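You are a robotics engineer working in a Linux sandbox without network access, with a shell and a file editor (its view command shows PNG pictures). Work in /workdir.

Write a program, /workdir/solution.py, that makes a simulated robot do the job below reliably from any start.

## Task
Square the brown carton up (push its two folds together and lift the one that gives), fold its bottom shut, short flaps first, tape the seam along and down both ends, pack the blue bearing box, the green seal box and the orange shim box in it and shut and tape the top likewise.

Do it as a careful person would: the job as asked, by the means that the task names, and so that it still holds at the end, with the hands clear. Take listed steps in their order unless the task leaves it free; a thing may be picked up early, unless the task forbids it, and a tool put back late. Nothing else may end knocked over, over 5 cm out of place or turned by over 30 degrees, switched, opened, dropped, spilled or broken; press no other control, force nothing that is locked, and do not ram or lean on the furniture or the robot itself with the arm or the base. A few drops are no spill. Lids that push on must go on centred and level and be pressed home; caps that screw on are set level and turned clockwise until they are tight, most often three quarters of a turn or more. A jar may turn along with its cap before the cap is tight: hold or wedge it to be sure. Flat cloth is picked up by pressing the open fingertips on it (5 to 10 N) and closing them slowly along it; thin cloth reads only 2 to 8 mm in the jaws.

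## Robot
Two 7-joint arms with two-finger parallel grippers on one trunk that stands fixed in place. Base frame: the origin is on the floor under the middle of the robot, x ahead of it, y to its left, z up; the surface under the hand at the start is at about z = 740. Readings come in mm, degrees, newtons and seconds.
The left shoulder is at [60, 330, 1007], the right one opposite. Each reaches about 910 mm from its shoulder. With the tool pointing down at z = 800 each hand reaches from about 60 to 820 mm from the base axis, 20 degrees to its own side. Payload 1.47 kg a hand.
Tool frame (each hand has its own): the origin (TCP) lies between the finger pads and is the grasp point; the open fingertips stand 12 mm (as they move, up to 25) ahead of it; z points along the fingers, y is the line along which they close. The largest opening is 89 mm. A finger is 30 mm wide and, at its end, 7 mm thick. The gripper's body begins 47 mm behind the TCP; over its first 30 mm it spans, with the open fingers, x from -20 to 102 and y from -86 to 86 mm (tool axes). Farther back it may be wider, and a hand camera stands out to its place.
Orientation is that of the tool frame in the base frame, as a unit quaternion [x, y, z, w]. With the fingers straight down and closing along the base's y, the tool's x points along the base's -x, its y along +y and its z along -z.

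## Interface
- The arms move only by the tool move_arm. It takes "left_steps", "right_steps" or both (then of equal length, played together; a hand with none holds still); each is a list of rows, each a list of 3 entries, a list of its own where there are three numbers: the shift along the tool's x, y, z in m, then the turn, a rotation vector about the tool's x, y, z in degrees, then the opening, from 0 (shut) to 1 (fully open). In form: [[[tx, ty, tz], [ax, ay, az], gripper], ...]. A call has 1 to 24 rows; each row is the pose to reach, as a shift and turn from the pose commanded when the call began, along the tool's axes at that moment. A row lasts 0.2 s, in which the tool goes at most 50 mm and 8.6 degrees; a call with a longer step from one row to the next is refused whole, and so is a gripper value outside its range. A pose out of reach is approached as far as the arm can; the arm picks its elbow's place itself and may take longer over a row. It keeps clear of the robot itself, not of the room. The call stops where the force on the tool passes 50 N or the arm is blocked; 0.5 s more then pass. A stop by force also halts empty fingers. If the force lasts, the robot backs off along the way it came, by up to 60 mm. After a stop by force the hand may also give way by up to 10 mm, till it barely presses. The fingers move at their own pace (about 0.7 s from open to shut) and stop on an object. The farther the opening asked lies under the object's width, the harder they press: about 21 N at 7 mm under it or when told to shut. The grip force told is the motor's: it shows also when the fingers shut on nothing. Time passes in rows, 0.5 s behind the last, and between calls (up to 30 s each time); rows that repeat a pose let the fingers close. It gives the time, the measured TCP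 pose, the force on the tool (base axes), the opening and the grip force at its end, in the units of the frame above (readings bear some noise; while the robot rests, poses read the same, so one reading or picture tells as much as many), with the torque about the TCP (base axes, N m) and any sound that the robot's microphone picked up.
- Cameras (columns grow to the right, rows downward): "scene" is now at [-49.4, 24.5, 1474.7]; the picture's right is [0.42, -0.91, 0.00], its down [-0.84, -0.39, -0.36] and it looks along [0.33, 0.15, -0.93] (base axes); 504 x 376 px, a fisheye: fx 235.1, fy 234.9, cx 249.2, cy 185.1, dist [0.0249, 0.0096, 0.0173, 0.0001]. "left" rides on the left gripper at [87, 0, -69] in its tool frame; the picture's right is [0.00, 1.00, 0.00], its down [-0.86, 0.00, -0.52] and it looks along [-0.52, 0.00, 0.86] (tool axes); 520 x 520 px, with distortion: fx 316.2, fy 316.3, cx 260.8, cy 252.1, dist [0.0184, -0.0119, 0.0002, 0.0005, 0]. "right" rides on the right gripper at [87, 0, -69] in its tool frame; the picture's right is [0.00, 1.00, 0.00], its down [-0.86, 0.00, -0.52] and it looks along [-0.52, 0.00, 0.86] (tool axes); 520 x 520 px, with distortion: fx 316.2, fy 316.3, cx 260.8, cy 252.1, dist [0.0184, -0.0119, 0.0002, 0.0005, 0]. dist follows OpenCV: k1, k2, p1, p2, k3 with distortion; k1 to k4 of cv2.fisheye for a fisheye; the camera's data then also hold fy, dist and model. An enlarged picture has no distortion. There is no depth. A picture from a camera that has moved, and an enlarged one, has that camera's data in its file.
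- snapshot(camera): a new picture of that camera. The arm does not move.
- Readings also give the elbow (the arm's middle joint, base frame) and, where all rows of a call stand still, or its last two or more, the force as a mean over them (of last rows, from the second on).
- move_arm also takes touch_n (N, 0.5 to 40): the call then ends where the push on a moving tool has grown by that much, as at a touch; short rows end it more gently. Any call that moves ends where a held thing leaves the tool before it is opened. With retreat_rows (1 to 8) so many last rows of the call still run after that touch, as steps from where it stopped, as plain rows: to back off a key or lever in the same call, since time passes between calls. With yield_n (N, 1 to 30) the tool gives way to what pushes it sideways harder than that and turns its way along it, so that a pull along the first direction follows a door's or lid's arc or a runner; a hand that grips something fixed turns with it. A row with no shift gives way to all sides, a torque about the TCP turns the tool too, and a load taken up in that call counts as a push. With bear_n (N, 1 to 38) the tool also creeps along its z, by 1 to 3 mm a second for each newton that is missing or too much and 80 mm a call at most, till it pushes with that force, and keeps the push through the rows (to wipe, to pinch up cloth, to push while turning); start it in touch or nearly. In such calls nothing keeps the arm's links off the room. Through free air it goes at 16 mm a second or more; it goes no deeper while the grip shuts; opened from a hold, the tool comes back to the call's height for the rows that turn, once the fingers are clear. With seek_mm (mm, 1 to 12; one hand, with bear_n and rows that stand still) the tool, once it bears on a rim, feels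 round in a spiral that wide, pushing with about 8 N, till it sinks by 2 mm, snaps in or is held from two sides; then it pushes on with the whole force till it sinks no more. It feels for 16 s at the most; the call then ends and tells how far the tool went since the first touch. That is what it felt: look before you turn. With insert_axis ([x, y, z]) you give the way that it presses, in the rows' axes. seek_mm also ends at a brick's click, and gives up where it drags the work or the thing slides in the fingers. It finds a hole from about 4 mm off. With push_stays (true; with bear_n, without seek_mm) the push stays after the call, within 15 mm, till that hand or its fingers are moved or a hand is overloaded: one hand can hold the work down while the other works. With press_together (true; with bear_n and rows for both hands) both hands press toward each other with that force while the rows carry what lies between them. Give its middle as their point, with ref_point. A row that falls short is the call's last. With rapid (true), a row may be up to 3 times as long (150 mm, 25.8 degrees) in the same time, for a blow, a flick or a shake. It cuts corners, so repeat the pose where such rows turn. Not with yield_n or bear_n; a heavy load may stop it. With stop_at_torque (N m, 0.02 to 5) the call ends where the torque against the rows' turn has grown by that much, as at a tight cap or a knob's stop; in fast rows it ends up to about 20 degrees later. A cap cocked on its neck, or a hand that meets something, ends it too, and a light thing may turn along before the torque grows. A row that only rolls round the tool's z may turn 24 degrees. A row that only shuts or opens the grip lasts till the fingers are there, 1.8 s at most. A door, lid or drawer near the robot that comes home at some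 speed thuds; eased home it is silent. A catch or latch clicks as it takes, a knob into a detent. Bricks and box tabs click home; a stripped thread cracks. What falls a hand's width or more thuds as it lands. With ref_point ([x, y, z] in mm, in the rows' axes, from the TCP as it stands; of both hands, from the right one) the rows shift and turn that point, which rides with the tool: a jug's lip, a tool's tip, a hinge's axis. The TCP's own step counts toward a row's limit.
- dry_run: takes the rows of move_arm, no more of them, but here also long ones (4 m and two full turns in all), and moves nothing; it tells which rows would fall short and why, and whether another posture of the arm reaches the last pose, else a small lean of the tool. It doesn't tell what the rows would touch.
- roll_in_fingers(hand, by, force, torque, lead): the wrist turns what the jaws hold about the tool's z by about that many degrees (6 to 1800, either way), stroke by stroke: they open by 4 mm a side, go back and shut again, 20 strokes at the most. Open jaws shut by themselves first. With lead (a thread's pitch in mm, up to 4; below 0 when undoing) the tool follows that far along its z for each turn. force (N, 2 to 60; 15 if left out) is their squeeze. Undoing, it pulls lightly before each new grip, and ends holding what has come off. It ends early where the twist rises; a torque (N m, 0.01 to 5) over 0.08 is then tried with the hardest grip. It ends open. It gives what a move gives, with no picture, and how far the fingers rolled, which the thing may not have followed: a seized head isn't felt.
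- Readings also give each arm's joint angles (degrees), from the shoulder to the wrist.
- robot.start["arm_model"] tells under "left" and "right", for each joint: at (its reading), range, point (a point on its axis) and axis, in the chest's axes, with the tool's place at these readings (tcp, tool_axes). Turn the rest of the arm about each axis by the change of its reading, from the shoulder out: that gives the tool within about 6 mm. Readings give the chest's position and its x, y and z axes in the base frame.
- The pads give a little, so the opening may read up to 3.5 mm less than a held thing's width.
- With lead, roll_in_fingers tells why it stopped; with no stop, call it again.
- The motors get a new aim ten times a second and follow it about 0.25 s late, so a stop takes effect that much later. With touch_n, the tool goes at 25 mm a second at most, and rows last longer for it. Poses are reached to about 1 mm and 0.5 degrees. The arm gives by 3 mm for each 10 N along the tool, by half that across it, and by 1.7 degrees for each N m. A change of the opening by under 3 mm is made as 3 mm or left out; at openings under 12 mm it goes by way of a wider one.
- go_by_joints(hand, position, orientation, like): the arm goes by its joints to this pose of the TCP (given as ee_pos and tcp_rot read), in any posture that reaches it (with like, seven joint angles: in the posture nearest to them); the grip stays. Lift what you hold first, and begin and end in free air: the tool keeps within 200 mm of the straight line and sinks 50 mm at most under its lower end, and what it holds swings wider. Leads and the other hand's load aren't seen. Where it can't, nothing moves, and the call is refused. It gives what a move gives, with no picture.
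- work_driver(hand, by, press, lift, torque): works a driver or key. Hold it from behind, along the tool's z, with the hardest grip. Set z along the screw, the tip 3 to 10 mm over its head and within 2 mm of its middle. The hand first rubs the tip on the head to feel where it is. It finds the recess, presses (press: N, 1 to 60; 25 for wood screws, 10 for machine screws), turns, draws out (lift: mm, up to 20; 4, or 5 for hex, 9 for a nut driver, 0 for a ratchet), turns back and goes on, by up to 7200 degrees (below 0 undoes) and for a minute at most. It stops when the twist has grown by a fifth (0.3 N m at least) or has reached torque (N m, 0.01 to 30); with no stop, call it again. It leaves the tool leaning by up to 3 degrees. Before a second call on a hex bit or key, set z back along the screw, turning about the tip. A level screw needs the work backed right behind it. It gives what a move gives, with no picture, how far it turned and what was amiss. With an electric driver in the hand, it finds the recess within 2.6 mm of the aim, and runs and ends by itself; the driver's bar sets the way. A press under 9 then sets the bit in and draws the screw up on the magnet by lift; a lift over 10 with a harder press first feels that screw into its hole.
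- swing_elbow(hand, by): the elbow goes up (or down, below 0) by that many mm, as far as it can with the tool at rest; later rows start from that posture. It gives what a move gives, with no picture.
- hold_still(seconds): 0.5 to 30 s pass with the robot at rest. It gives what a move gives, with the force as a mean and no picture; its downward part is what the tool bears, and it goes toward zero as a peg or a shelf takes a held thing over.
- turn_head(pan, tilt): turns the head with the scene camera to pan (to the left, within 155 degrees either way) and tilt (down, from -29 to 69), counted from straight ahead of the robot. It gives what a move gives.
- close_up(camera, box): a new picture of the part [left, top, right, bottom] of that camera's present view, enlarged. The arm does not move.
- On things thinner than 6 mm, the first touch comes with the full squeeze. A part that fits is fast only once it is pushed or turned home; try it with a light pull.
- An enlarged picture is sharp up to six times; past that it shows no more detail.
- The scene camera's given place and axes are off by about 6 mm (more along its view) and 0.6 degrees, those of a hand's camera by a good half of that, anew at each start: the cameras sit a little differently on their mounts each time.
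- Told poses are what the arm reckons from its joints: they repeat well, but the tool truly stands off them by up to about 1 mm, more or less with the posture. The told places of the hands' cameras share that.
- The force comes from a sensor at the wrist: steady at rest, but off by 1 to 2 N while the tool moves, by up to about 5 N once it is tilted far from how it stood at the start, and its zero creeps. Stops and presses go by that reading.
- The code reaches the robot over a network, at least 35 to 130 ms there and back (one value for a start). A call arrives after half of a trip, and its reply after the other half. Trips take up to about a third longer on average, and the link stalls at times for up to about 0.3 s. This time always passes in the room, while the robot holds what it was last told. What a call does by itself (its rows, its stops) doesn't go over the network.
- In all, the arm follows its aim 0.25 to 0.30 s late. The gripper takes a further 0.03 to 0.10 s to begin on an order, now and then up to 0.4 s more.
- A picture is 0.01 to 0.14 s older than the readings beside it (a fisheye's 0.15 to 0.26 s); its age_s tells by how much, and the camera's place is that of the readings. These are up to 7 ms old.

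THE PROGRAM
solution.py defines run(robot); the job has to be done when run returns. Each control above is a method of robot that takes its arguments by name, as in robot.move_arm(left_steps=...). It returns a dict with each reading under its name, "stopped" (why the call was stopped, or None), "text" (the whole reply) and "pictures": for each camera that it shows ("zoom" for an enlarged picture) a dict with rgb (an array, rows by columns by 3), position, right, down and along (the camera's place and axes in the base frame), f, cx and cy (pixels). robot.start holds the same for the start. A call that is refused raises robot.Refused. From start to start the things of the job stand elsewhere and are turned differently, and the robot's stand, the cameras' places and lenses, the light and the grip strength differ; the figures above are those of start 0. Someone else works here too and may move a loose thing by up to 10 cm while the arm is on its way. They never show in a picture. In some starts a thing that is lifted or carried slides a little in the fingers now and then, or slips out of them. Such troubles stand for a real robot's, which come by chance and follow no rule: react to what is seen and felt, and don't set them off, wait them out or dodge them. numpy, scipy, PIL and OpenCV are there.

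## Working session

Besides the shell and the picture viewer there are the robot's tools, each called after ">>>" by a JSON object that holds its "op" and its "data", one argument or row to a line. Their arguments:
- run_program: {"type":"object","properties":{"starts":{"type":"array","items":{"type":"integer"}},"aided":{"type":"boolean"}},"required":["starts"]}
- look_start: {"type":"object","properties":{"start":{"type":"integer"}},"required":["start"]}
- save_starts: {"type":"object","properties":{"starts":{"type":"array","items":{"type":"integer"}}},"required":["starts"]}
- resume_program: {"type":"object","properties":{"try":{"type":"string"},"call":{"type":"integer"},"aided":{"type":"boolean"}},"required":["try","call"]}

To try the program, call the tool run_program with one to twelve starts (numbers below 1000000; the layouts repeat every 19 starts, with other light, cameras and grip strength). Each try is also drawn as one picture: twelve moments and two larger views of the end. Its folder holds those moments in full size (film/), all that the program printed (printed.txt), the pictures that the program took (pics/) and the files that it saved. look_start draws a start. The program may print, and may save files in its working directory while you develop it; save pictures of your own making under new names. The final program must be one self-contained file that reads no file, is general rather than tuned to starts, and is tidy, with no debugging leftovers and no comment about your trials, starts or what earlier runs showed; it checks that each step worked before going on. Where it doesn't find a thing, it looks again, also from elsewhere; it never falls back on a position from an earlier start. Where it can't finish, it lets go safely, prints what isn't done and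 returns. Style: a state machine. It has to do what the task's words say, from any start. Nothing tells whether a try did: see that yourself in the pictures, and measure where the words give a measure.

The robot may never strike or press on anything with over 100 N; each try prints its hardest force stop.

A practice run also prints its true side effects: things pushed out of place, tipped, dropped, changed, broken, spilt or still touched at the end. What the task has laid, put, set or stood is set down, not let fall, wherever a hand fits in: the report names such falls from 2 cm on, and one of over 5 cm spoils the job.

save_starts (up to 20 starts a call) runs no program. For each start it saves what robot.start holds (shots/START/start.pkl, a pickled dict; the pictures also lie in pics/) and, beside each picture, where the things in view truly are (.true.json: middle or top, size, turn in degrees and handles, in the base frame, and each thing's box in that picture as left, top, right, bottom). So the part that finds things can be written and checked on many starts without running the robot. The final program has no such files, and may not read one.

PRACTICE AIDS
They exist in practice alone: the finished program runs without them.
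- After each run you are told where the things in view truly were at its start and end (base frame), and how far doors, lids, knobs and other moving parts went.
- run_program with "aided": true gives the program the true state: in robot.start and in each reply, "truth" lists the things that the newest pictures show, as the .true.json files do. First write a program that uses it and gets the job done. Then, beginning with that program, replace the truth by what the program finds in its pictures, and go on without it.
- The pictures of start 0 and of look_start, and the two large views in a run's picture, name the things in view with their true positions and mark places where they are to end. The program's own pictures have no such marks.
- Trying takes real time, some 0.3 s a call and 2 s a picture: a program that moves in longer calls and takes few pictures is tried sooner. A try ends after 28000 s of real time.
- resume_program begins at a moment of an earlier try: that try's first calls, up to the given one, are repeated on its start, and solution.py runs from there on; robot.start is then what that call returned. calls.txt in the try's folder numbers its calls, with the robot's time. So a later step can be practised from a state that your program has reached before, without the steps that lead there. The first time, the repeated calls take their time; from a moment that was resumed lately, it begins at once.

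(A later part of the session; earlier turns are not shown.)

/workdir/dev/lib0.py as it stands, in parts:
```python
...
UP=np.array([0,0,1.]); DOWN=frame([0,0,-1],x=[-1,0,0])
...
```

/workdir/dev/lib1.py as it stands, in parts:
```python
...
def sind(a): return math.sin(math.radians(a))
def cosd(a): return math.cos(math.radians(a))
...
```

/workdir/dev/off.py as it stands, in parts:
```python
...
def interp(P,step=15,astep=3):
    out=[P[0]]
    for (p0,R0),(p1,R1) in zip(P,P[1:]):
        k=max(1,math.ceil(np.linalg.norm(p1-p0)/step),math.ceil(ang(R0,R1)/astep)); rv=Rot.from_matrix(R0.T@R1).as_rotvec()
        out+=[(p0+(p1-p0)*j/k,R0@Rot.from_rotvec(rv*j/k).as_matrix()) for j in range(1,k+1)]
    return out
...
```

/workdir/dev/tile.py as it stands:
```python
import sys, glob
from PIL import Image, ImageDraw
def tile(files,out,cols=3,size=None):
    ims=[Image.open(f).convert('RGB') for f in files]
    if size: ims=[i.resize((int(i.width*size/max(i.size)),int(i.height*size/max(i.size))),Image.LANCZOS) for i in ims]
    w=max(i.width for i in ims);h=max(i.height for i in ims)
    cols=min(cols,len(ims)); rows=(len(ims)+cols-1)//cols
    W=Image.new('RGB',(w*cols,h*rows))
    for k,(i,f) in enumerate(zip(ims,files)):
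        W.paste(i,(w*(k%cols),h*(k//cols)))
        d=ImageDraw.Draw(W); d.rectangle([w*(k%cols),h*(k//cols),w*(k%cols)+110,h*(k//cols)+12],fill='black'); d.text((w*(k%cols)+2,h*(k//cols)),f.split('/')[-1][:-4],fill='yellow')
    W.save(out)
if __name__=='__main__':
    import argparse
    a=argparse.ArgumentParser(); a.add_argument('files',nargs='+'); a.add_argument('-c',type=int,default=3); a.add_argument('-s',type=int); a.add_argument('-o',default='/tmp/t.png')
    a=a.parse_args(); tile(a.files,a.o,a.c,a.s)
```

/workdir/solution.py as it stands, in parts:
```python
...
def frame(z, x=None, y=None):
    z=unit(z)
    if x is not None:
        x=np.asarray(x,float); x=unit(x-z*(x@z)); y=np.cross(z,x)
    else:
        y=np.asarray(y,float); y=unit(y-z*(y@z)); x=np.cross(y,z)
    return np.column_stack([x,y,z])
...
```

View /tmp/t.png

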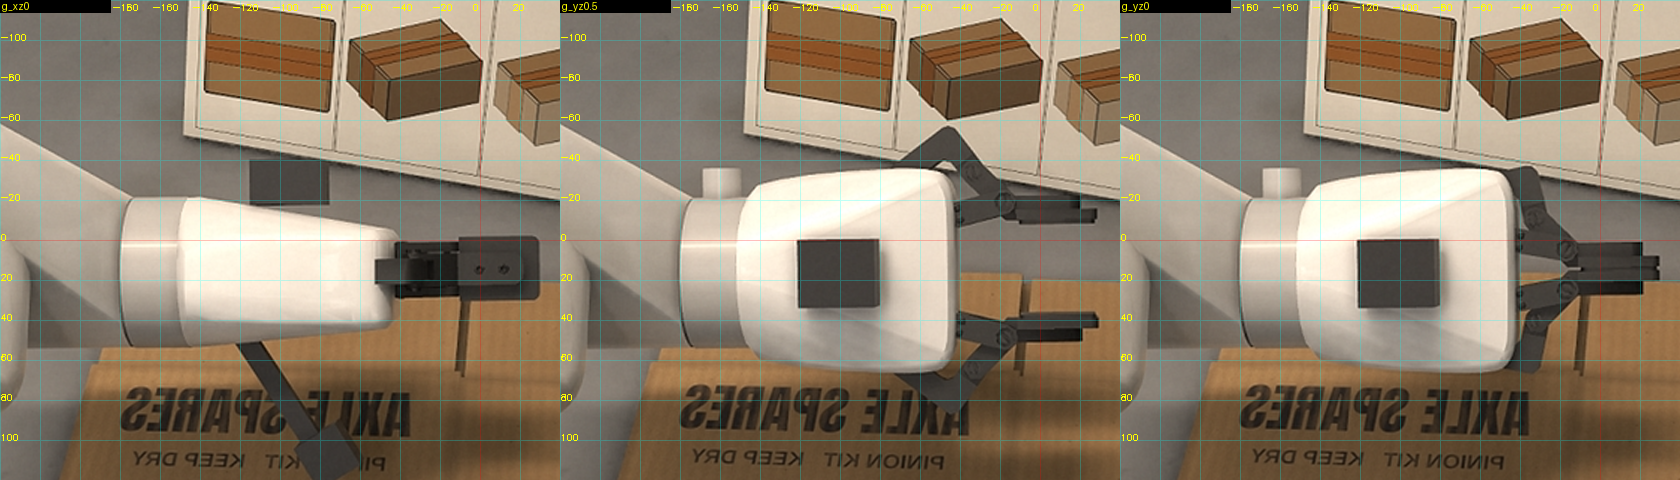

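```bash
cd /workdir/dev; cat > t12.py <<'E'
from off import *
from scipy.optimize import differential_evolution as de
from multiprocessing import Pool
BOX={'g':(75,58,20),'o':(70,48,24),'b':(56,56,36)}
def kw(w): return np.interp(w,[44,48,56,58,64,89],[72,73.2,76,76.6,78.5,85.5])
def handpts(w):
    k=kw(w); L=[(sx*16,sy*(w/2+8),21) for sx in(-1,1) for sy in(-1,1)]+[(sx*7,sy*(k-d),z) for sx in(-1,1) for sy in(-1,1) for z,d in((-47,0),(-52,0),(-37,6))]
    L+=[(sx*x,sy*y,z) for sx in(-1,1) for sy in(-1,1) for x,y,z in((19,52,-50),(20,47,-130))]+[(39*cosd(a),39*sind(a),z) for a in range(0,360,30) for z in(-140,-180)]
    L+=[(x,sy*15,z) for sy in(-1,1) for x,z in((102,-75),(88,-60),(92,-90))]+[(-54,sy*17,z) for sy in(-1,1) for z in(-80,-120)]
    return np.array(L,float)
HP={n:handpts(b[1]+6) for n,b in BOX.items()}
def rect(c,th,L,W):
    a=np.array([cosd(th),sind(th)]); b=np.array([-a[1],a[0]])
    return c+np.array([a*L/2+b*W/2,a*L/2-b*W/2,-a*L/2-b*W/2,-a*L/2+b*W/2]),np.array([a,b])
def sep(A,B):
    ax=np.vstack([A[1],B[1]]); a=A[0]@ax.T; b=B[0]@ax.T
    return np.maximum(a.min(0)-b.max(0),b.min(0)-a.max(0)).max()
def parts(v,n,sp):
    x,y,th,de_,lam,rho=v; L,W,H=BOX[n]; c,s=cosd(th),sind(th); a=np.array([c,s,0]); l=np.array([s,-c,0])
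    z=a*sind(lam)-UP*cosd(lam); X=a*cosd(lam)+UP*sind(lam)
    Q=lambda w:a*(a@w)+(l*cosd(rho)+UP*sind(rho))*(l@w)+(UP*cosd(rho)-l*sind(rho))*w[2]
    R=np.array([Q(X),Q(l),Q(z)])
    tip=np.array([x,y,749+W/2*abs(sind(rho))])+a*de_+Q(UP)*(H-14+12*abs(sind(lam))); P=(tip-R[2]*21)+HP[n]@R
    P=P[P[:,2]<935]
    hm=min(110-np.abs(P[:,0]).max(),(75+np.maximum(0,P[:,2]-842)*sp-np.abs(P[:,1])).min())
    r=rect(np.array([x,y]),th,L,W); bm=min(110-np.abs(r[0][:,0]).max(),75-np.abs(r[0][:,1]).max())
    return hm,bm,r,rect(tip[:2],th,32,W+24)
def ev(v,sp):
    g,o,b=parts(v[:6],'g',sp),parts(v[6:12],'o',sp),parts(v[12:],'b',sp)
    return min(g[0],o[0],b[0]),min(g[1],o[1],b[1],sep(g[2],o[2]),sep(g[2],b[2]),sep(o[2],b[2]),sep(b[3],g[2])+4,sep(b[3],o[2])+4,sep(o[3],g[2]),66-np.abs(b[2][0][:,0]).max())
def cost(v,sp):
    h,b=ev(v,sp); return -min(h,b)-0.05*(h+b)+0.003*np.abs(v.reshape(3,6)[:,3:]).sum()
def job(a):
    dm,lm,rm,sp,(so,sb)=a; f=lambda s,o:sorted((o+s*0,o+s*65))
    r=de(cost,[(-85,-40),(-40,40),f(1,0),(-dm,dm),(-lm,lm),(-rm,rm),(40,85),(-40,40),f(so,180),(-dm,dm),(-lm,lm),(-rm,rm),(-25,25),(-45,45),f(sb,0),(-dm*.6,dm*.6),(-lm,lm),(-rm,rm)],args=(sp,),maxiter=250,popsize=7,seed=1,tol=1e-3,polish=False,recombination=0.9)
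    return a,np.round(ev(r.x,sp),1),np.round(r.x).astype(int).reshape(3,6).tolist()
if __name__=='__main__':
    for r in Pool(2).imap(job,[(20,lm,rm,sp,s) for lm,rm,sp in((.1,.1,0),(.1,12,0),(15,12,0),(.1,.1,.4),(15,.1,.4),(.1,12,.4)) for s in((1,1),(-1,1),(1,-1),(-1,-1))]): print(*r)
E
time python3 t12.py
```

```text
(20, 0.1, 0.1, 0, (1, 1)) [-0.3  1.4] [[-62, -27, 45, 17, 0, 0], [74, 0, 180, 17, 0, 0], [-2, 13, 34, -12, 0, 0]]
(20, 0.1, 0.1, 0, (-1, 1)) [1.2 1.2] [[-61, 0, 34, 8, 0, 0], [66, -1, 148, 14, 0, 0], [12, -30, 52, 12, 0, 0]]
(20, 0.1, 0.1, 0, (1, -1)) [3.4 3.4] [[-60, -25, 44, 20, 0, 0], [64, 3, 212, 14, 0, 0], [1, 28, -52, 12, 0, 0]]
(20, 0.1, 0.1, 0, (-1, -1)) [3.5 7.1] [[-56, -21, 42, 19, 0, 0], [61, -26, 135, 19, 0, 0], [11, 27, -52, 12, 0, 0]]
(20, 0.1, 12, 0, (1, 1)) [4.9 4.9] [[-58, 20, 36, -7, 0, -12], [63, 24, 220, 20, 0, 3], [10, -24, 32, 11, 0, 12]]
(20, 0.1, 12, 0, (-1, 1)) [4.5 4.5] [[-58, -21, 48, 20, 0, -8], [62, -26, 139, 20, 0, -4], [1, 25, 36, -12, 0, -12]]
(20, 0.1, 12, 0, (1, -1)) [4.5 4.7] [[-59, -21, 48, 20, 0, -8], [61, -21, 215, -5, 0, -12], [14, 25, -34, 12, 0, -12]]
(20, 0.1, 12, 0, (-1, -1)) [4.2 4.2] [[-59, -12, 32, 16, 0, 3], [61, -28, 131, 20, 0, 3], [12, 18, -49, 12, 0, 5]]
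(20, 15, 12, 0, (1, 1)) [5.6 5.6] [[-54, 22, 41, 11, 14, -12], [60, 29, 216, 5, -14, 9], [10, -23, 31, 10, -2, 12]]
(20, 15, 12, 0, (-1, 1)) [4.3 4.4] [[-58, -4, 37, 1, -3, -2], [62, 21, 146, -8, -3, 12], [18, -21, 48, 12, 13, 9]]
(20, 15, 12, 0, (1, -1)) [4.2 4.3] [[-58, -15, 35, 20, -3, 0], [62, -18, 217, 0, 3, -12], [17, 21, -49, 11, 13, -10]]
(20, 15, 12, 0, (-1, -1)) [4.1 4.4] [[-58, -14, 35, -3, -11, 5], [64, -27, 131, 16, -5, 6], [14, 18, -50, 11, 2, 2]]
(20, 0.1, 0.1, 0.4, (1, 1)) [1.1 1.1] [[-62, -27, 44, 20, 0, 0], [67, 28, 223, 20, 0, 0], [-1, 7, 43, -5, 0, 0]]
(20, 0.1, 0.1, 0.4, (-1, 1)) [2.9 2.9] [[-60, -25, 44, 20, 0, 0], [65, -17, 137, 20, 0, 0], [-1, 15, 39, -12, 0, 0]]
(20, 0.1, 0.1, 0.4, (1, -1)) [4.6 4.6] [[-58, -23, 44, 20, 0, 0], [63, 3, 215, 14, 0, 0], [4, 32, -56, 12, 0, 0]]
(20, 0.1, 0.1, 0.4, (-1, -1)) [6.2 6.2] [[-56, -16, 39, 20, 0, 0], [58, -27, 133, 20, 0, 0], [12, 30, -56, 12, 0, 0]]
(20, 15, 0.1, 0.4, (1, 1)) [2.9 2.9] [[-60, -27, 36, 20, -15, 0], [65, 32, 218, 20, -15, 0], [8, -4, 36, 0, 0, 0]]
(20, 15, 0.1, 0.4, (-1, 1)) [5.1 7. ] [[-56, -21, 33, 20, -15, 0], [61, -26, 136, 20, -3, 0], [5, 28, 45, -11, 13, 0]]
(20, 15, 0.1, 0.4, (1, -1)) [5. 5.] [[-58, -21, 33, 20, -14, 0], [62, 3, 215, 14, 0, 0], [2, 31, -55, 10, -5, 0]]
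(20, 15, 0.1, 0.4, (-1, -1)) [6.6 6.6] [[-56, -19, 44, 20, 2, 0], [58, -26, 134, 20, -1, 0], [12, 29, -53, 12, -4, 0]]
(20, 0.1, 12, 0.4, (1, 1)) [7.2 7.2] [[-55, -9, 36, 17, 0, -1], [60, -21, 217, -3, 0, -12], [7, 29, 36, -12, 0, -12]]
(20, 0.1, 12, 0.4, (-1, 1)) [6.6 6.6] [[-56, -17, 35, 18, 0, 6], [63, -26, 126, 20, 0, 11], [0, 29, 35, -12, 0, -12]]
(20, 0.1, 12, 0.4, (1, -1)) [7.9 7.9] [[-55, -8, 37, 20, 0, -3], [56, -23, 217, -7, 0, -12], [20, 29, -60, 12, 0, 4]]
(20, 0.1, 12, 0.4, (-1, -1)) [7.4 7.3] [[-57, -20, 51, 18, 0, -9], [62, -25, 126, 20, 0, 11], [17, 29, -54, 12, 0, -2]]
real	2m24.686s
user	4m45.004s
sys	0m0.132s
```

```bash
cd /workdir/runs; python3 ../dev/tile.py $(ls 029_start0/pics/*_right.png | tail -3) $(ls 028_start0/pics/*_right.png | head -3) -c 3 -s 480
```

```text
(no output)
```

View /tmp/t.png

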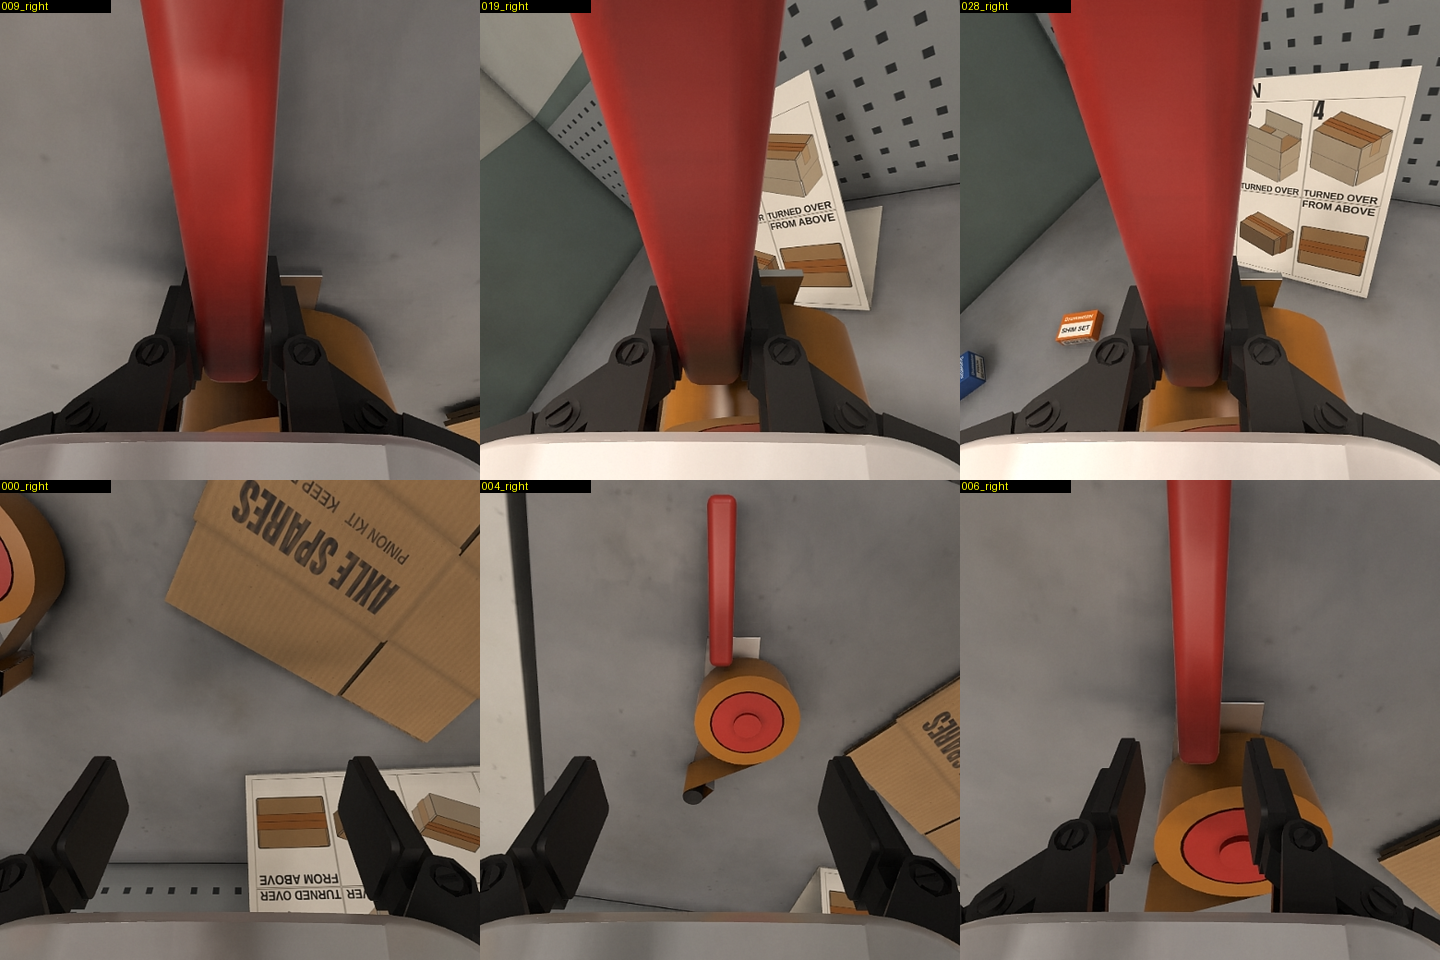

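```bash
mkdir -p /workdir/src; cd /workdir/src; cat > a_base.py <<'E'
"""Erect the carton, tape its bottom, pack three boxes in it and tape its top.

Lengths are in mm, angles in degrees, forces in N, all in the base frame unless said otherwise.
"""
import math
from collections import namedtuple

import cv2
import numpy as np
from scipy.optimize import minimize
from scipy.spatial.transform import Rotation

UP = np.array([0.0, 0.0, 1.0])
TABLE = 740.0
HANDS = ("left", "right")
FULL_OPENING = 88.9

Pose = namedtuple("Pose", "p R grip")     # TCP, tool axes as columns, opening from 0 to 1
Place = namedtuple("Place", "x y yaw")    # of a thing on the table


class Trouble(Exception):
    """A step did not work; it may be tried again."""


class Slipped(Trouble):
    """What a hand held has left it."""


# ---------------------------------------------------------------- geometry

def sin(angle):
    return math.sin(math.radians(angle))


def cos(angle):
    return math.cos(math.radians(angle))


def wrap(angle, period=360):
    return (angle + period / 2) % period - period / 2


def unit(v):
    return np.asarray(v, float) / np.linalg.norm(v)


def heading(yaw):
    return np.array([cos(yaw), sin(yaw), 0.0])


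def at(place, z):
    return np.array([place.x, place.y, z], float)


def apart(a, b):
    return math.hypot(a[0] - b[0], a[1] - b[1])


def rotation(axis, angle):
    return Rotation.from_rotvec(unit(axis) * angle, degrees=True).as_matrix()


def turn_between(first, second):
    """Rotation vector from one orientation to another, in the first one's axes."""
    return Rotation.from_matrix(first.T @ second).as_rotvec(degrees=True)


def axes(z, x):
    """Tool axes with the fingers along z and the camera toward x."""
    z = unit(z)
    x = unit(x - z * (x @ z))
    return np.column_stack([x, np.cross(z, x), z])


def leaning(toward, angle):
    """Tool axes with the fingers pointing down and by `angle` toward a level direction, the camera behind."""
    return axes(toward * sin(angle) - UP * cos(angle), -toward)


def raised(pose, by):
    return pose._replace(p=pose.p + UP * by)


def tip_reach(grip):
    """How far the fingertips stand ahead of the TCP; they swing on links of 55 mm."""
    return math.sqrt(55 ** 2 - (grip * FULL_OPENING / 2 - 8.2) ** 2) - 30.1


def tips_at(point, R, grip):
    return Pose(point - R[:, 2] * tip_reach(grip), R, grip)


def edge_at(point, R, grip):
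    """The pose with the fingertips' leading edge (away from the camera) at a point."""
    return tips_at(point + R[:, 0] * 15, R, grip)


def tips_on(point, normal, R, grip, gap=0.0):
    """The pose whose fingertips just touch a plane (or stand `gap` off it), their middle over a point."""
    reach = 13.5 * abs(normal @ R[:, 0]) + (grip * FULL_OPENING / 2 + 5) * abs(normal @ R[:, 1])
    return tips_at(point + normal * (gap + reach), R, grip)


def subdivide(starts, paths, step, turn):
    """Cuts paths that are played together into rows of at most `step` mm and `turn` degrees."""
    rows = [[] for _ in paths]
    for i in range(max(len(path) for path in paths)):
        goals = [path[min(i, len(path) - 1)] for path in paths]
        turns = [turn_between(a.R, b.R) for a, b in zip(starts, goals)]
        count = math.ceil(max(1, max(np.linalg.norm(b.p - a.p) for a, b in zip(starts, goals)) / step,
                              max(np.linalg.norm(t) for t in turns) / turn))
        for out, a, b, t in zip(rows, starts, goals, turns):
            for f in np.linspace(0, 1, count + 1)[1:]:
                R = a.R @ Rotation.from_rotvec(t * f, degrees=True).as_matrix()
                out.append(Pose(a.p + (b.p - a.p) * f, R, b.grip))
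        starts = goals
    return rows


# ---------------------------------------------------------------- arm model

class Arm:
    """Kinematics of one arm, to foresee its posture along a path."""

    ELBOW_LIMIT = 388.0     # nothing keeps the left elbow off the wall beside it, so it stays within this y

    def __init__(self, start, hand):
        model = start["arm_model"][hand]
        chest, origin = np.array(start["chest axes"], float).T, np.array(start["chest position"], float)
        self.side = 1 if hand == "left" else -1
        self.zero = np.array(model["at"], float)
        self.low, self.high = np.array(model["range"], float).T
        self.points = np.array(model["point"], float) @ chest.T + origin
        self.axes = np.array([unit(a) for a in model["axis"]]) @ chest.T
        self.tcp = chest @ np.array(model["tcp"], float) + origin
        self.tool = Rotation.from_matrix(chest @ np.array(model["tool_axes"], float).T).as_matrix()

    def forward(self, q):
        """TCP, tool axes, and each joint's point and axis."""
        turns = Rotation.from_rotvec(self.axes * np.radians(q - self.zero)[:, None]).as_matrix()
        R, t, points, spins = np.eye(3), np.zeros(3), np.zeros((7, 3)), np.zeros((7, 3))
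        for i in range(7):
            points[i], spins[i] = R @ self.points[i] + t, R @ self.axes[i]
            R = R @ turns[i]
            t = points[i] - R @ self.points[i]
        return R @ self.tcp + t, R @ self.tool, points, spins

    def solve(self, pose, q, rounds=12, elbow_y=None):
        """Joint angles for a pose by the least joint motion, as the arm does it, or None."""
        for _ in range(rounds):
            p, R, points, spins = self.forward(q)
            error = np.r_[(pose.p - p) / 200, Rotation.from_matrix(pose.R @ R.T).as_rotvec()]
            J = np.vstack([np.cross(spins, p - points).T / 200, spins.T])
            if elbow_y is not None:
                error = np.r_[error, (elbow_y - points[3, 1]) / 400]
                J = np.vstack([J, np.r_[np.cross(spins[:3], points[3] - points[:3])[:, 1] / 400, np.zeros(4)]])
            if np.abs(error).max() < 3e-3:
                return q
            change = J.T @ np.linalg.solve(J @ J.T + 1e-3 * np.eye(len(J)), error)
            q = np.clip(q + np.degrees(change * min(1, 0.4 / np.abs(change).max())), self.low, self.high)
        return None

    def elbow_out(self, q):
        _, _, points, spins = self.forward(q)
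        return points[3, 1] + 65 * spins[3, 1]

    def strain(self, q, elbow_limit):
        """Zero for a posture that is clear of the joints' ends, the wall and the table."""
        margin = np.minimum(q - self.low, self.high - q).min()
        wall = max(0, self.elbow_out(q) - elbow_limit) if self.side > 0 else 0
        return 4 * max(0, 7 - margin) + 4 * wall + max(0, 1030 - self.forward(q)[2][3, 2])

    def foresee(self, q, path):
        """The worst strain along a path of poses, from the joint angles q on."""
        limit = max(self.ELBOW_LIMIT, self.elbow_out(q) + 0.5)
        worst = 0.0
        for pose in subdivide([Pose(*self.forward(q)[:2], 0)], [path], 30, 7)[0]:
            q = self.solve(pose, q)
            if q is None:
                return math.inf
            worst = max(worst, self.strain(q, limit))
        return worst

    def best_posture(self, now, path):
        """(strain, joint angles) of the elbow-up posture at path[0] that suits the way there and the rest best."""
        shoulder = self.points[0]
        wrist = path[0].p - path[0].R[:, 2] * 200 - shoulder
        bearing = -self.side * math.degrees(math.atan2(wrist[1], wrist[0]))
        limit = max(self.ELBOW_LIMIT, self.elbow_out(now) + 0.5)
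        best = (math.inf, math.inf, None)
        for roll in (-110, 0, 110):
            plain = self.solve(path[0], np.array([bearing, 10, 0, 100, 0, 70, roll], float), 40)
            if plain is None or plain[5] < 0:
                continue
            elbow = self.forward(plain)[2][3, 1]
            for inward in (0, 30, 60, 100, -40):
                q = self.solve(path[0], plain, 40, elbow - self.side * inward)
                if q is None:
                    continue
                strain = max(self.strain(now + (q - now) * f, limit) for f in np.linspace(0.1, 1, 10))
                strain = max(strain, self.strain(q, self.ELBOW_LIMIT))
                cost = 0.03 * abs(q[2]) + 0.01 * abs(q[6] - now[6])
                if strain + cost < best[0]:
                    strain = max(strain, self.foresee(q, path))
                    if strain + cost < best[0]:
                        best = (strain + cost, strain, q)
        return best[1:]


# ---------------------------------------------------------------- motion

class Body:
    """The robot's controls, in terms of poses in the base frame."""

    def __init__(self, robot):
        self.robot = robot
        self.reply = robot.start
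        self.arms = {hand: Arm(robot.start, hand) for hand in HANDS}
        self.pose = {hand: self.measured(hand)._replace(grip=self.width(hand) / FULL_OPENING) for hand in HANDS}
        self.holds = dict.fromkeys(HANDS, False)
        self.heard = ""
        self.camera_fix = {hand: np.zeros(3) for hand in HANDS}

    def call(self, name, **arguments):
        try:
            reply = getattr(self.robot, name)(**arguments)
        except self.robot.Refused as refusal:
            raise Trouble(f"{name} was refused: {refusal}") from None
        if "left_ee_pos" in reply:
            self.reply = reply
        self.heard += str(reply.get("heard") or "")
        return reply

    def measured(self, hand):
        return Pose(np.array(self.reply[hand + "_ee_pos"], float),
                    Rotation.from_quat(self.reply[hand + "_tcp_rot"]).as_matrix(), None)

    def joints(self, hand):
        return np.array(self.reply[hand + "_joint angles"], float)

    def force(self, hand):
        return np.array(self.reply[hand + "_wrist_force"], float)

    def width(self, hand):
        return min(FULL_OPENING, self.reply[hand + "_width"])

    def settle(self, *hands):
        """Takes the measured pose as the commanded one."""
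        for hand in hands:
            self.pose[hand] = self.measured(hand)._replace(grip=self.pose[hand].grip)

    def move(self, step=45, turn=8, dwell=0, touch=None, **paths):
        """Plays lists of poses (left=..., right=...) together; True if it ended at a touch of `touch` N."""
        hands = list(paths)
        rows = subdivide([self.pose[hand] for hand in hands], list(paths.values()), step, turn)
        rows = {hand: poses + poses[-1:] * dwell for hand, poses in zip(hands, rows)}
        while rows[hands[0]]:
            left = len(rows[hands[0]])
            count = math.ceil(left / math.ceil(left / 24))
            arguments = {} if touch is None else {"touch_n": touch}
            for hand in hands:
                base = self.pose[hand]
                arguments[hand + "_steps"] = [
                    [(base.R.T @ (row.p - base.p) / 1000).tolist(), turn_between(base.R, row.R).tolist(),
                     float(row.grip)] for row in rows[hand][:count]]
            reply = self.call("move_arm", **arguments)
            for hand in hands:
                self.pose[hand] = rows[hand][count - 1]
            why = reply["stopped"]
            if why or "out of reach" in reply["text"]:
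                self.settle(*hands)
                if not why:
                    raise Trouble("a pose was out of reach")
                if touch is not None and "as was asked" in why:
                    return True
                if "left the tool" not in why:
                    raise Trouble(why)
                self.check_holds()
                count = max(1, min(range(count), key=lambda i: sum(self.off(hand, rows[hand][i]) for hand in hands)))
            rows = {hand: poses[count:] for hand, poses in rows.items()}
        self.check_holds()
        return False

    def both(self, pairs, **options):
        return self.move(left=[pair[0] for pair in pairs], right=[pair[1] for pair in pairs], **options)

    def off(self, hand, pose):
        now = self.pose[hand]
        return np.linalg.norm(pose.p - now.p) + 3 * np.linalg.norm(turn_between(now.R, pose.R))

    def check_holds(self):
        for hand in HANDS:
            if self.holds[hand] and self.width(hand) < self.holds[hand] - 8:
                self.holds[hand] = False
                raise Slipped(f"what the {hand} hand held has slipped out")

    def set_grip(self, hand, grip):
        self.move(**{hand: [self.pose[hand]._replace(grip=grip)]}, dwell=3)

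    def go_by_joints(self, hand, pose, posture):
        reply = self.call("go_by_joints", hand=hand, position=pose.p.tolist(),
                          orientation=Rotation.from_matrix(pose.R).as_quat().tolist(), like=posture.tolist())
        self.settle(hand)
        if reply["stopped"]:
            raise Trouble(reply["stopped"])
        self.check_holds()

    def prepare(self, **paths):
        """Takes each hand through free air to its path's first pose, in a posture that can follow the rest."""
        for hand, path in paths.items():
            arm, now = self.arms[hand], self.joints(hand)
            direct = arm.foresee(now, path)
            if direct > 0 or now[5] < 0 or abs(now[2]) > 60 or self.strain(hand) > 0:
                strain, posture = arm.best_posture(now, path)
                if min(strain, direct) > 40:
                    raise Trouble(f"the {hand} arm has no posture for the way")
                if strain <= direct + 5:
                    self.go_by_joints(hand, path[0], posture)
        far = {hand: path[:1] for hand, path in paths.items()
               if self.off(hand, path[0]) > 1.5 or abs(path[0].grip - self.pose[hand].grip) > 0.01}
        if far:
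            self.move(**far, dwell=1)
            self.settle(*far)

    def strain(self, hand):
        return self.arms[hand].strain(self.joints(hand), Arm.ELBOW_LIMIT)

    def raise_elbow(self, hand):
        self.call("swing_elbow", hand=hand, by=200)

    def view(self, camera, box=None):
        if box is None:
            picture = self.call("snapshot", camera=camera)["pictures"][camera]
        else:
            picture = self.call("close_up", camera=camera, box=[int(edge) for edge in box])["pictures"]["zoom"]
        if camera == "scene":
            return View(picture, np.zeros(3))
        return View(picture, self.measured(camera).R @ self.camera_fix[camera])

E
cat > b_view.py <<'E'

# ---------------------------------------------------------------- pictures

class View:
    """A picture with its camera."""

    def __init__(self, picture, fix):
        self.rgb = picture["rgb"]
        self.position = np.array(picture["position"], float) + fix
        self.axes = np.column_stack([picture["right"], picture["down"], picture["along"]])
        self.focal = np.array([picture["f"], picture.get("fy", picture["f"])], float)
        self.centre = np.array([picture["cx"], picture["cy"]], float)
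        self.fisheye = picture.get("model") == "fisheye"
        self.dist = np.array(picture.get("dist", np.zeros(5)), float)

    def project(self, points):
        local = (points - self.position) @ self.axes
        n = local[..., :2] / np.maximum(local[..., 2:], 1e-3)
        r, k = np.linalg.norm(n, axis=-1, keepdims=True) + 1e-9, self.dist
        if self.fisheye:
            t = np.arctan(r)
            n = n / r * t * (1 + k[0] * t ** 2 + k[1] * t ** 4 + k[2] * t ** 6 + k[3] * t ** 8)
        else:
            r2, x, y = np.minimum(r * r, 2.5), n[..., :1], n[..., 1:]
            n = n * (1 + k[0] * r2 + k[1] * r2 * r2) + np.concatenate(
                [2 * k[2] * x * y + k[3] * (r2 + 2 * x * x), k[2] * (r2 + 2 * y * y) + 2 * k[3] * x * y], -1)
        return n * self.focal + self.centre

    def rays(self, pixels):
        K = np.array([[self.focal[0], 0, self.centre[0]], [0, self.focal[1], self.centre[1]], [0, 0, 1]])
        undistort = cv2.fisheye.undistortPoints if self.fisheye else cv2.undistortPoints
        n = undistort(np.asarray(pixels, float).reshape(-1, 1, 2), K, self.dist)[:, 0]
        return np.c_[n, np.ones(len(n))] @ self.axes.T

    def on_level(self, pixels, z):
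        rays = self.rays(pixels)
        return self.position + rays * (z - self.position[2]) / rays[:, 2:]

E
cat > z_survey.py <<'E'
import pickle
def run(robot):
    b=Body(robot); out={}; T={}
    def snap(name,cam,box=None):
        r=b.call('snapshot',camera=cam) if box is None else b.call('close_up',camera=cam,box=box)
        for t in r.get('truth',[]): T[t['name']]=t
        out[name]=dict(pic=r['pictures']['zoom' if box else cam],tool=None if cam=='scene' else tuple(b.measured(cam)[:2]),width=None if cam=='scene' else b.width(cam))
    b.call('turn_head',pan=0,tilt=50)
    b.prepare(left=[Pose(np.array([440,250,1120.]),axes(-UP,heading(0)),1)],right=[Pose(np.array([430,-400,1150.]),axes(-UP,heading(0)),1)])
    snap('scene','scene'); snap('sl','scene',[110,95,270,255]); snap('sc','scene',[180,95,340,255]); snap('sr','scene',[270,95,430,255])
    R=leaning(heading(180),-31)
    b.prepare(left=[Pose(np.array([560,200,1060.]),R,1)],right=[Pose(np.array([560,-260,1060.]),R,1)]); snap('lhigh','left'); snap('rhigh','right')
    for n in('blue bearing box','green seal box','orange shim box'):
        if n not in T: continue
        c=np.array(T[n]['centre']); y=wrap(T[n]['yaw'],180)
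        try: b.prepare(left=[Pose(c+heading(y)*19+UP*(880-c[2]),axes(-UP,heading(y)),1)]); snap(n.split()[0],'left')
        except Trouble as e: print(n,e)
    g=T['red tape gun']; a=heading(g['yaw']); G=np.array(g['centre'])-a*42+np.cross(a,UP)*19
    b.prepare(left=[Pose(b.pose['left'].p*[1,1,0]+UP*1000,b.pose['left'].R,1)])
    try: b.prepare(right=[Pose(G+UP*200,axes(-UP*cos(7)-a*sin(7),-a),1)]); snap('gun','right')
    except Trouble as e: print('gun',e)
    b.prepare(left=[Pose(np.array([495,250,1030.]),leaning(heading(-90),20),1)],right=[Pose(np.array([495,-230,1030.]),leaning(heading(90),20),1)]); snap('lready','left'); snap('rready','right')
    b.move(left=[b.pose['left']._replace(grip=0)],right=[b.pose['right']._replace(grip=0)],dwell=5)
    out['truth']=T; out['force']=b.reply['left_gripper_force'],b.reply['right_gripper_force']; print(out['force'],b.joints('left').round(),b.joints('right').round())
    pickle.dump(out,open('survey.pkl','wb'))
E
cat a_base.py b_view.py z_survey.py > ../solution.py; cd ../dev; cat > t13.py <<'E'
import sys,time,pickle; sys.path.insert(0,'/workdir')
from solution import *
np.set_printoptions(precision=0,suppress=True,linewidth=150)
for i in range(19):
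    st=pickle.load(open(f'/workdir/shots/{i}/start.pkl','rb')); A=Arm(st,'left'); t=time.time()
    P=[Pose(np.array([440,250,1120.]),axes(-UP,heading(0)),1)]
    s,q=A.best_posture(A.zero,P); B=Arm(st,'right')
    print(i,A.foresee(A.zero,P),round(s,1),q,int(A.elbow_out(A.zero)),int(A.elbow_out(q)),B.best_posture(B.zero,[Pose(np.array([430,-400,1150.]),axes(-UP,heading(0)),1)]),round(time.time()-t,2))
E
python3 t13.py
```

```text
0 inf 0 [ -9. -17.  17. 109.   5.  88.   7.] 426 372 (0, array([-11., -17.,   0., 105.,   0.,  93., -11.])) 0.07
1 inf 0 [ -9. -17.  17. 109.   5.  88.   7.] 503 372 (0, array([-11., -17.,   0., 105.,   0.,  93., -11.])) 0.06
2 inf 0 [ -9. -17.  17. 109.   5.  88.   7.] 417 372 (0, array([-11., -17.,   0., 105.,   0.,  93., -11.])) 0.06
3 inf 0 [ -9. -17.  17. 109.   5.  88.   7.] 473 372 (0, array([-11., -17.,   0., 105.,   0.,  93., -11.])) 0.06
4 inf 0 [ -9. -17.  17. 109.   5.  88.   7.] 469 372 (0, array([-11., -17.,   0., 105.,   0.,  93., -11.])) 0.06
5 0.0 0 [ -9. -17.  17. 109.   5.  88.   7.] 421 372 (0, array([-11., -17.,   0., 105.,   0.,  93., -11.])) 0.07
6 inf 0 [ -9. -17.  17. 109.   5.  88.   7.] 414 372 (0, array([-11., -17.,   0., 105.,   0.,  93., -11.])) 0.07
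7 inf 0 [ -9. -17.  17. 109.   5.  88.   7.] 423 372 (0, array([-11., -17.,   0., 105.,   0.,  93., -11.])) 0.06
8 0.0 0 [ -9. -17.  17. 109.   5.  88.   7.] 458 372 (0, array([-11., -17.,   0., 105.,   0.,  93., -11.])) 0.07
9 0.0 0 [ -9. -17.  17. 109.   5.  88.   7.] 426 372 (0, array([-11., -17.,   0., 105.,   0.,  93., -11.])) 0.07
10 0.0 0 [ -9. -17.  17. 109.   5.  88.   7.] 427 372 (0, array([-11., -17.,   0., 105.,   0.,  93., -11.])) 0.06
11 0.0 0 [ -9. -17.  17. 109.   5.  88.   7.] 419 372 (0, array([-11., -17.,   0., 105.,   0.,  93., -11.])) 0.07
12 inf 0 [ -9. -17.  17. 109.   5.  88.   7.] 414 372 (0, array([-11., -17.,   0., 105.,   0.,  93., -11.])) 0.06
13 inf 0 [ -9. -17.  17. 109.   5.  88.   7.] 426 372 (0, array([-11., -17.,   0., 105.,   0.,  93., -11.])) 0.07
14 inf 0 [ -9. -18.  17. 109.   5.  88.   7.] 428 372 (0, array([-11., -17.,   0., 105.,   0.,  93., -11.])) 0.06
15 inf 0 [ -9. -17.  17. 109.   5.  88.   7.] 420 372 (0, array([-11., -17.,   0., 105.,   0.,  93., -11.])) 0.06
16 0.0 0 [ -9. -17.  17. 109.   5.  88.   7.] 413 372 (0, array([-11., -17.,   0., 105.,   0.,  93., -11.])) 0.07
17 0.0 0 [ -9. -17.  17. 109.   5.  88.   7.] 426 372 (0, array([-11., -17.,   0., 105.,   0.,  93., -11.])) 0.07
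18 inf 0 [ -9. -17.  17. 109.   5.  88.   7.] 402 372 (0, array([-11., -17.,   0., 105.,   0.,  93., -11.])) 0.06
```

>>> {"op": "run_program", "data": {
  "starts": [18],
  "aided": true
}}

```text
start 18: the program ran to its end; ended at 33 s after 22 calls; force stops 0; side effects: none; picture: runs/032_start18/film.png
truly, at the start (base frame, mm): brown carton middle [441.0, -46.0, 742.0], turned -80.0 degrees; blue bearing box middle [606.0, 235.0, 758.0], turned 142.0 degrees; brown carton inside top [399.0, -54.0, 818.0], turned -80.0 degrees; green seal box middle [475.0, 188.0, 750.0], turned -46.0 degrees; orange shim box middle [737.0, 124.0, 752.0], turned -136.0 degrees; brown carton back wall middle [468.0, -193.0, 751.0], turned to 178.0 degrees (shut 90.0, open 0.0); brown carton back bottom flap middle [383.0, -209.0, 751.0], turned to 0.0 degrees (shut 90.0, open 0.0); brown carton left top flap middle [515.0, 3.0, 748.0], turned to 0.0 degrees (shut 90.0, open 0.0); brown carton left wall middle [434.0, -11.0, 748.0], turned to 2.0 degrees (shut 90.0, open 0.0); brown carton back top flap middle [553.0, -178.0, 751.0], turned to 0.0 degrees (shut 90.0, open 0.0); brown carton front bottom flap middle [356.0, -61.0, 742.0], turned to 0.0 degrees (shut 90.0, open 0.0); brown carton front top flap middle [526.0, -30.0, 742.0], turned to 0.0 degrees (shut 90.0, open 0.0); brown carton left bottom flap middle [353.0, -26.0, 748.0], turned to 0.0 degrees (shut 90.0, open 0.0)
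truly, at the end (base frame, mm): brown carton middle [441.0, -46.0, 742.0], turned -80.0 degrees; blue bearing box middle [606.0, 235.0, 758.0], turned 142.0 degrees; brown carton inside top [399.0, -54.0, 818.0], turned -80.0 degrees; green seal box middle [475.0, 188.0, 750.0], turned -46.0 degrees; orange shim box middle [737.0, 124.0, 752.0], turned -136.0 degrees; brown carton back wall middle [468.0, -193.0, 751.0], turned to 178.0 degrees (shut 90.0, open 0.0); brown carton back top flap middle [553.0, -178.0, 751.0], turned to 0.0 degrees (shut 90.0, open 0.0); brown carton back bottom flap middle [383.0, -209.0, 751.0], turned to 0.0 degrees (shut 90.0, open 0.0); brown carton front top flap middle [526.0, -30.0, 742.0], turned to 0.0 degrees (shut 90.0, open 0.0); brown carton left wall middle [434.0, -11.0, 748.0], turned to 2.0 degrees (shut 90.0, open 0.0); brown carton front bottom flap middle [356.0, -61.0, 742.0], turned to 0.0 degrees (shut 90.0, open 0.0); brown carton left top flap middle [515.0, 3.0, 748.0], turned to 0.0 degrees (shut 90.0, open 0.0); brown carton left bottom flap middle [353.0, -26.0, 748.0], turned to 0.0 degrees (shut 90.0, open 0.0); red tape gun middle [615.0, -490.0, 769.0], turned 17.0 degrees
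truly, parts that move: brown carton back wall turns from 90 (shut) to 0 (open) degrees: 178 at the start, 178 to 178 on the way, 178 at the end; brown carton back bottom flap turns from 90 (shut) to 0 (open) degrees: 0 at the start, 0 to 0 on the way, 0 at the end; brown carton left top flap turns from 90 (shut) to 0 (open) degrees: 0 at the start, 0 to 0 on the way, 0 at the end; brown carton left wall turns from 90 (shut) to 0 (open) degrees: 2 at the start, 2 to 2 on the way, 2 at the end; brown carton back top flap turns from 90 (shut) to 0 (open) degrees: 0 at the start, 0 to 0 on the way, 0 at the end; brown carton front bottom flap turns from 90 (shut) to 0 (open) degrees: 0 at the start, 0 to 0 on the way, 0 at the end; brown carton front top flap turns from 90 (shut) to 0 (open) degrees: 0 at the start, 0 to 0 on the way, 0 at the end; brown carton left bottom flap turns from 90 (shut) to 0 (open) degrees: 0 at the start, 0 to 0 on the way, 0 at the end
orange shim box the left arm has no posture for the way
(22.1, 22.0) [-34. -10.  32. 117.  26.  74.  79.] [ 20.  -8. -16. 117.  19.  70.  88.]
```

```bash
cd /workdir/runs/032_start18; python3 ../../dev/tile.py $(ls pics/*.png | grep -v 000_) -c 4 -s 450
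```

```text
(no output)
```

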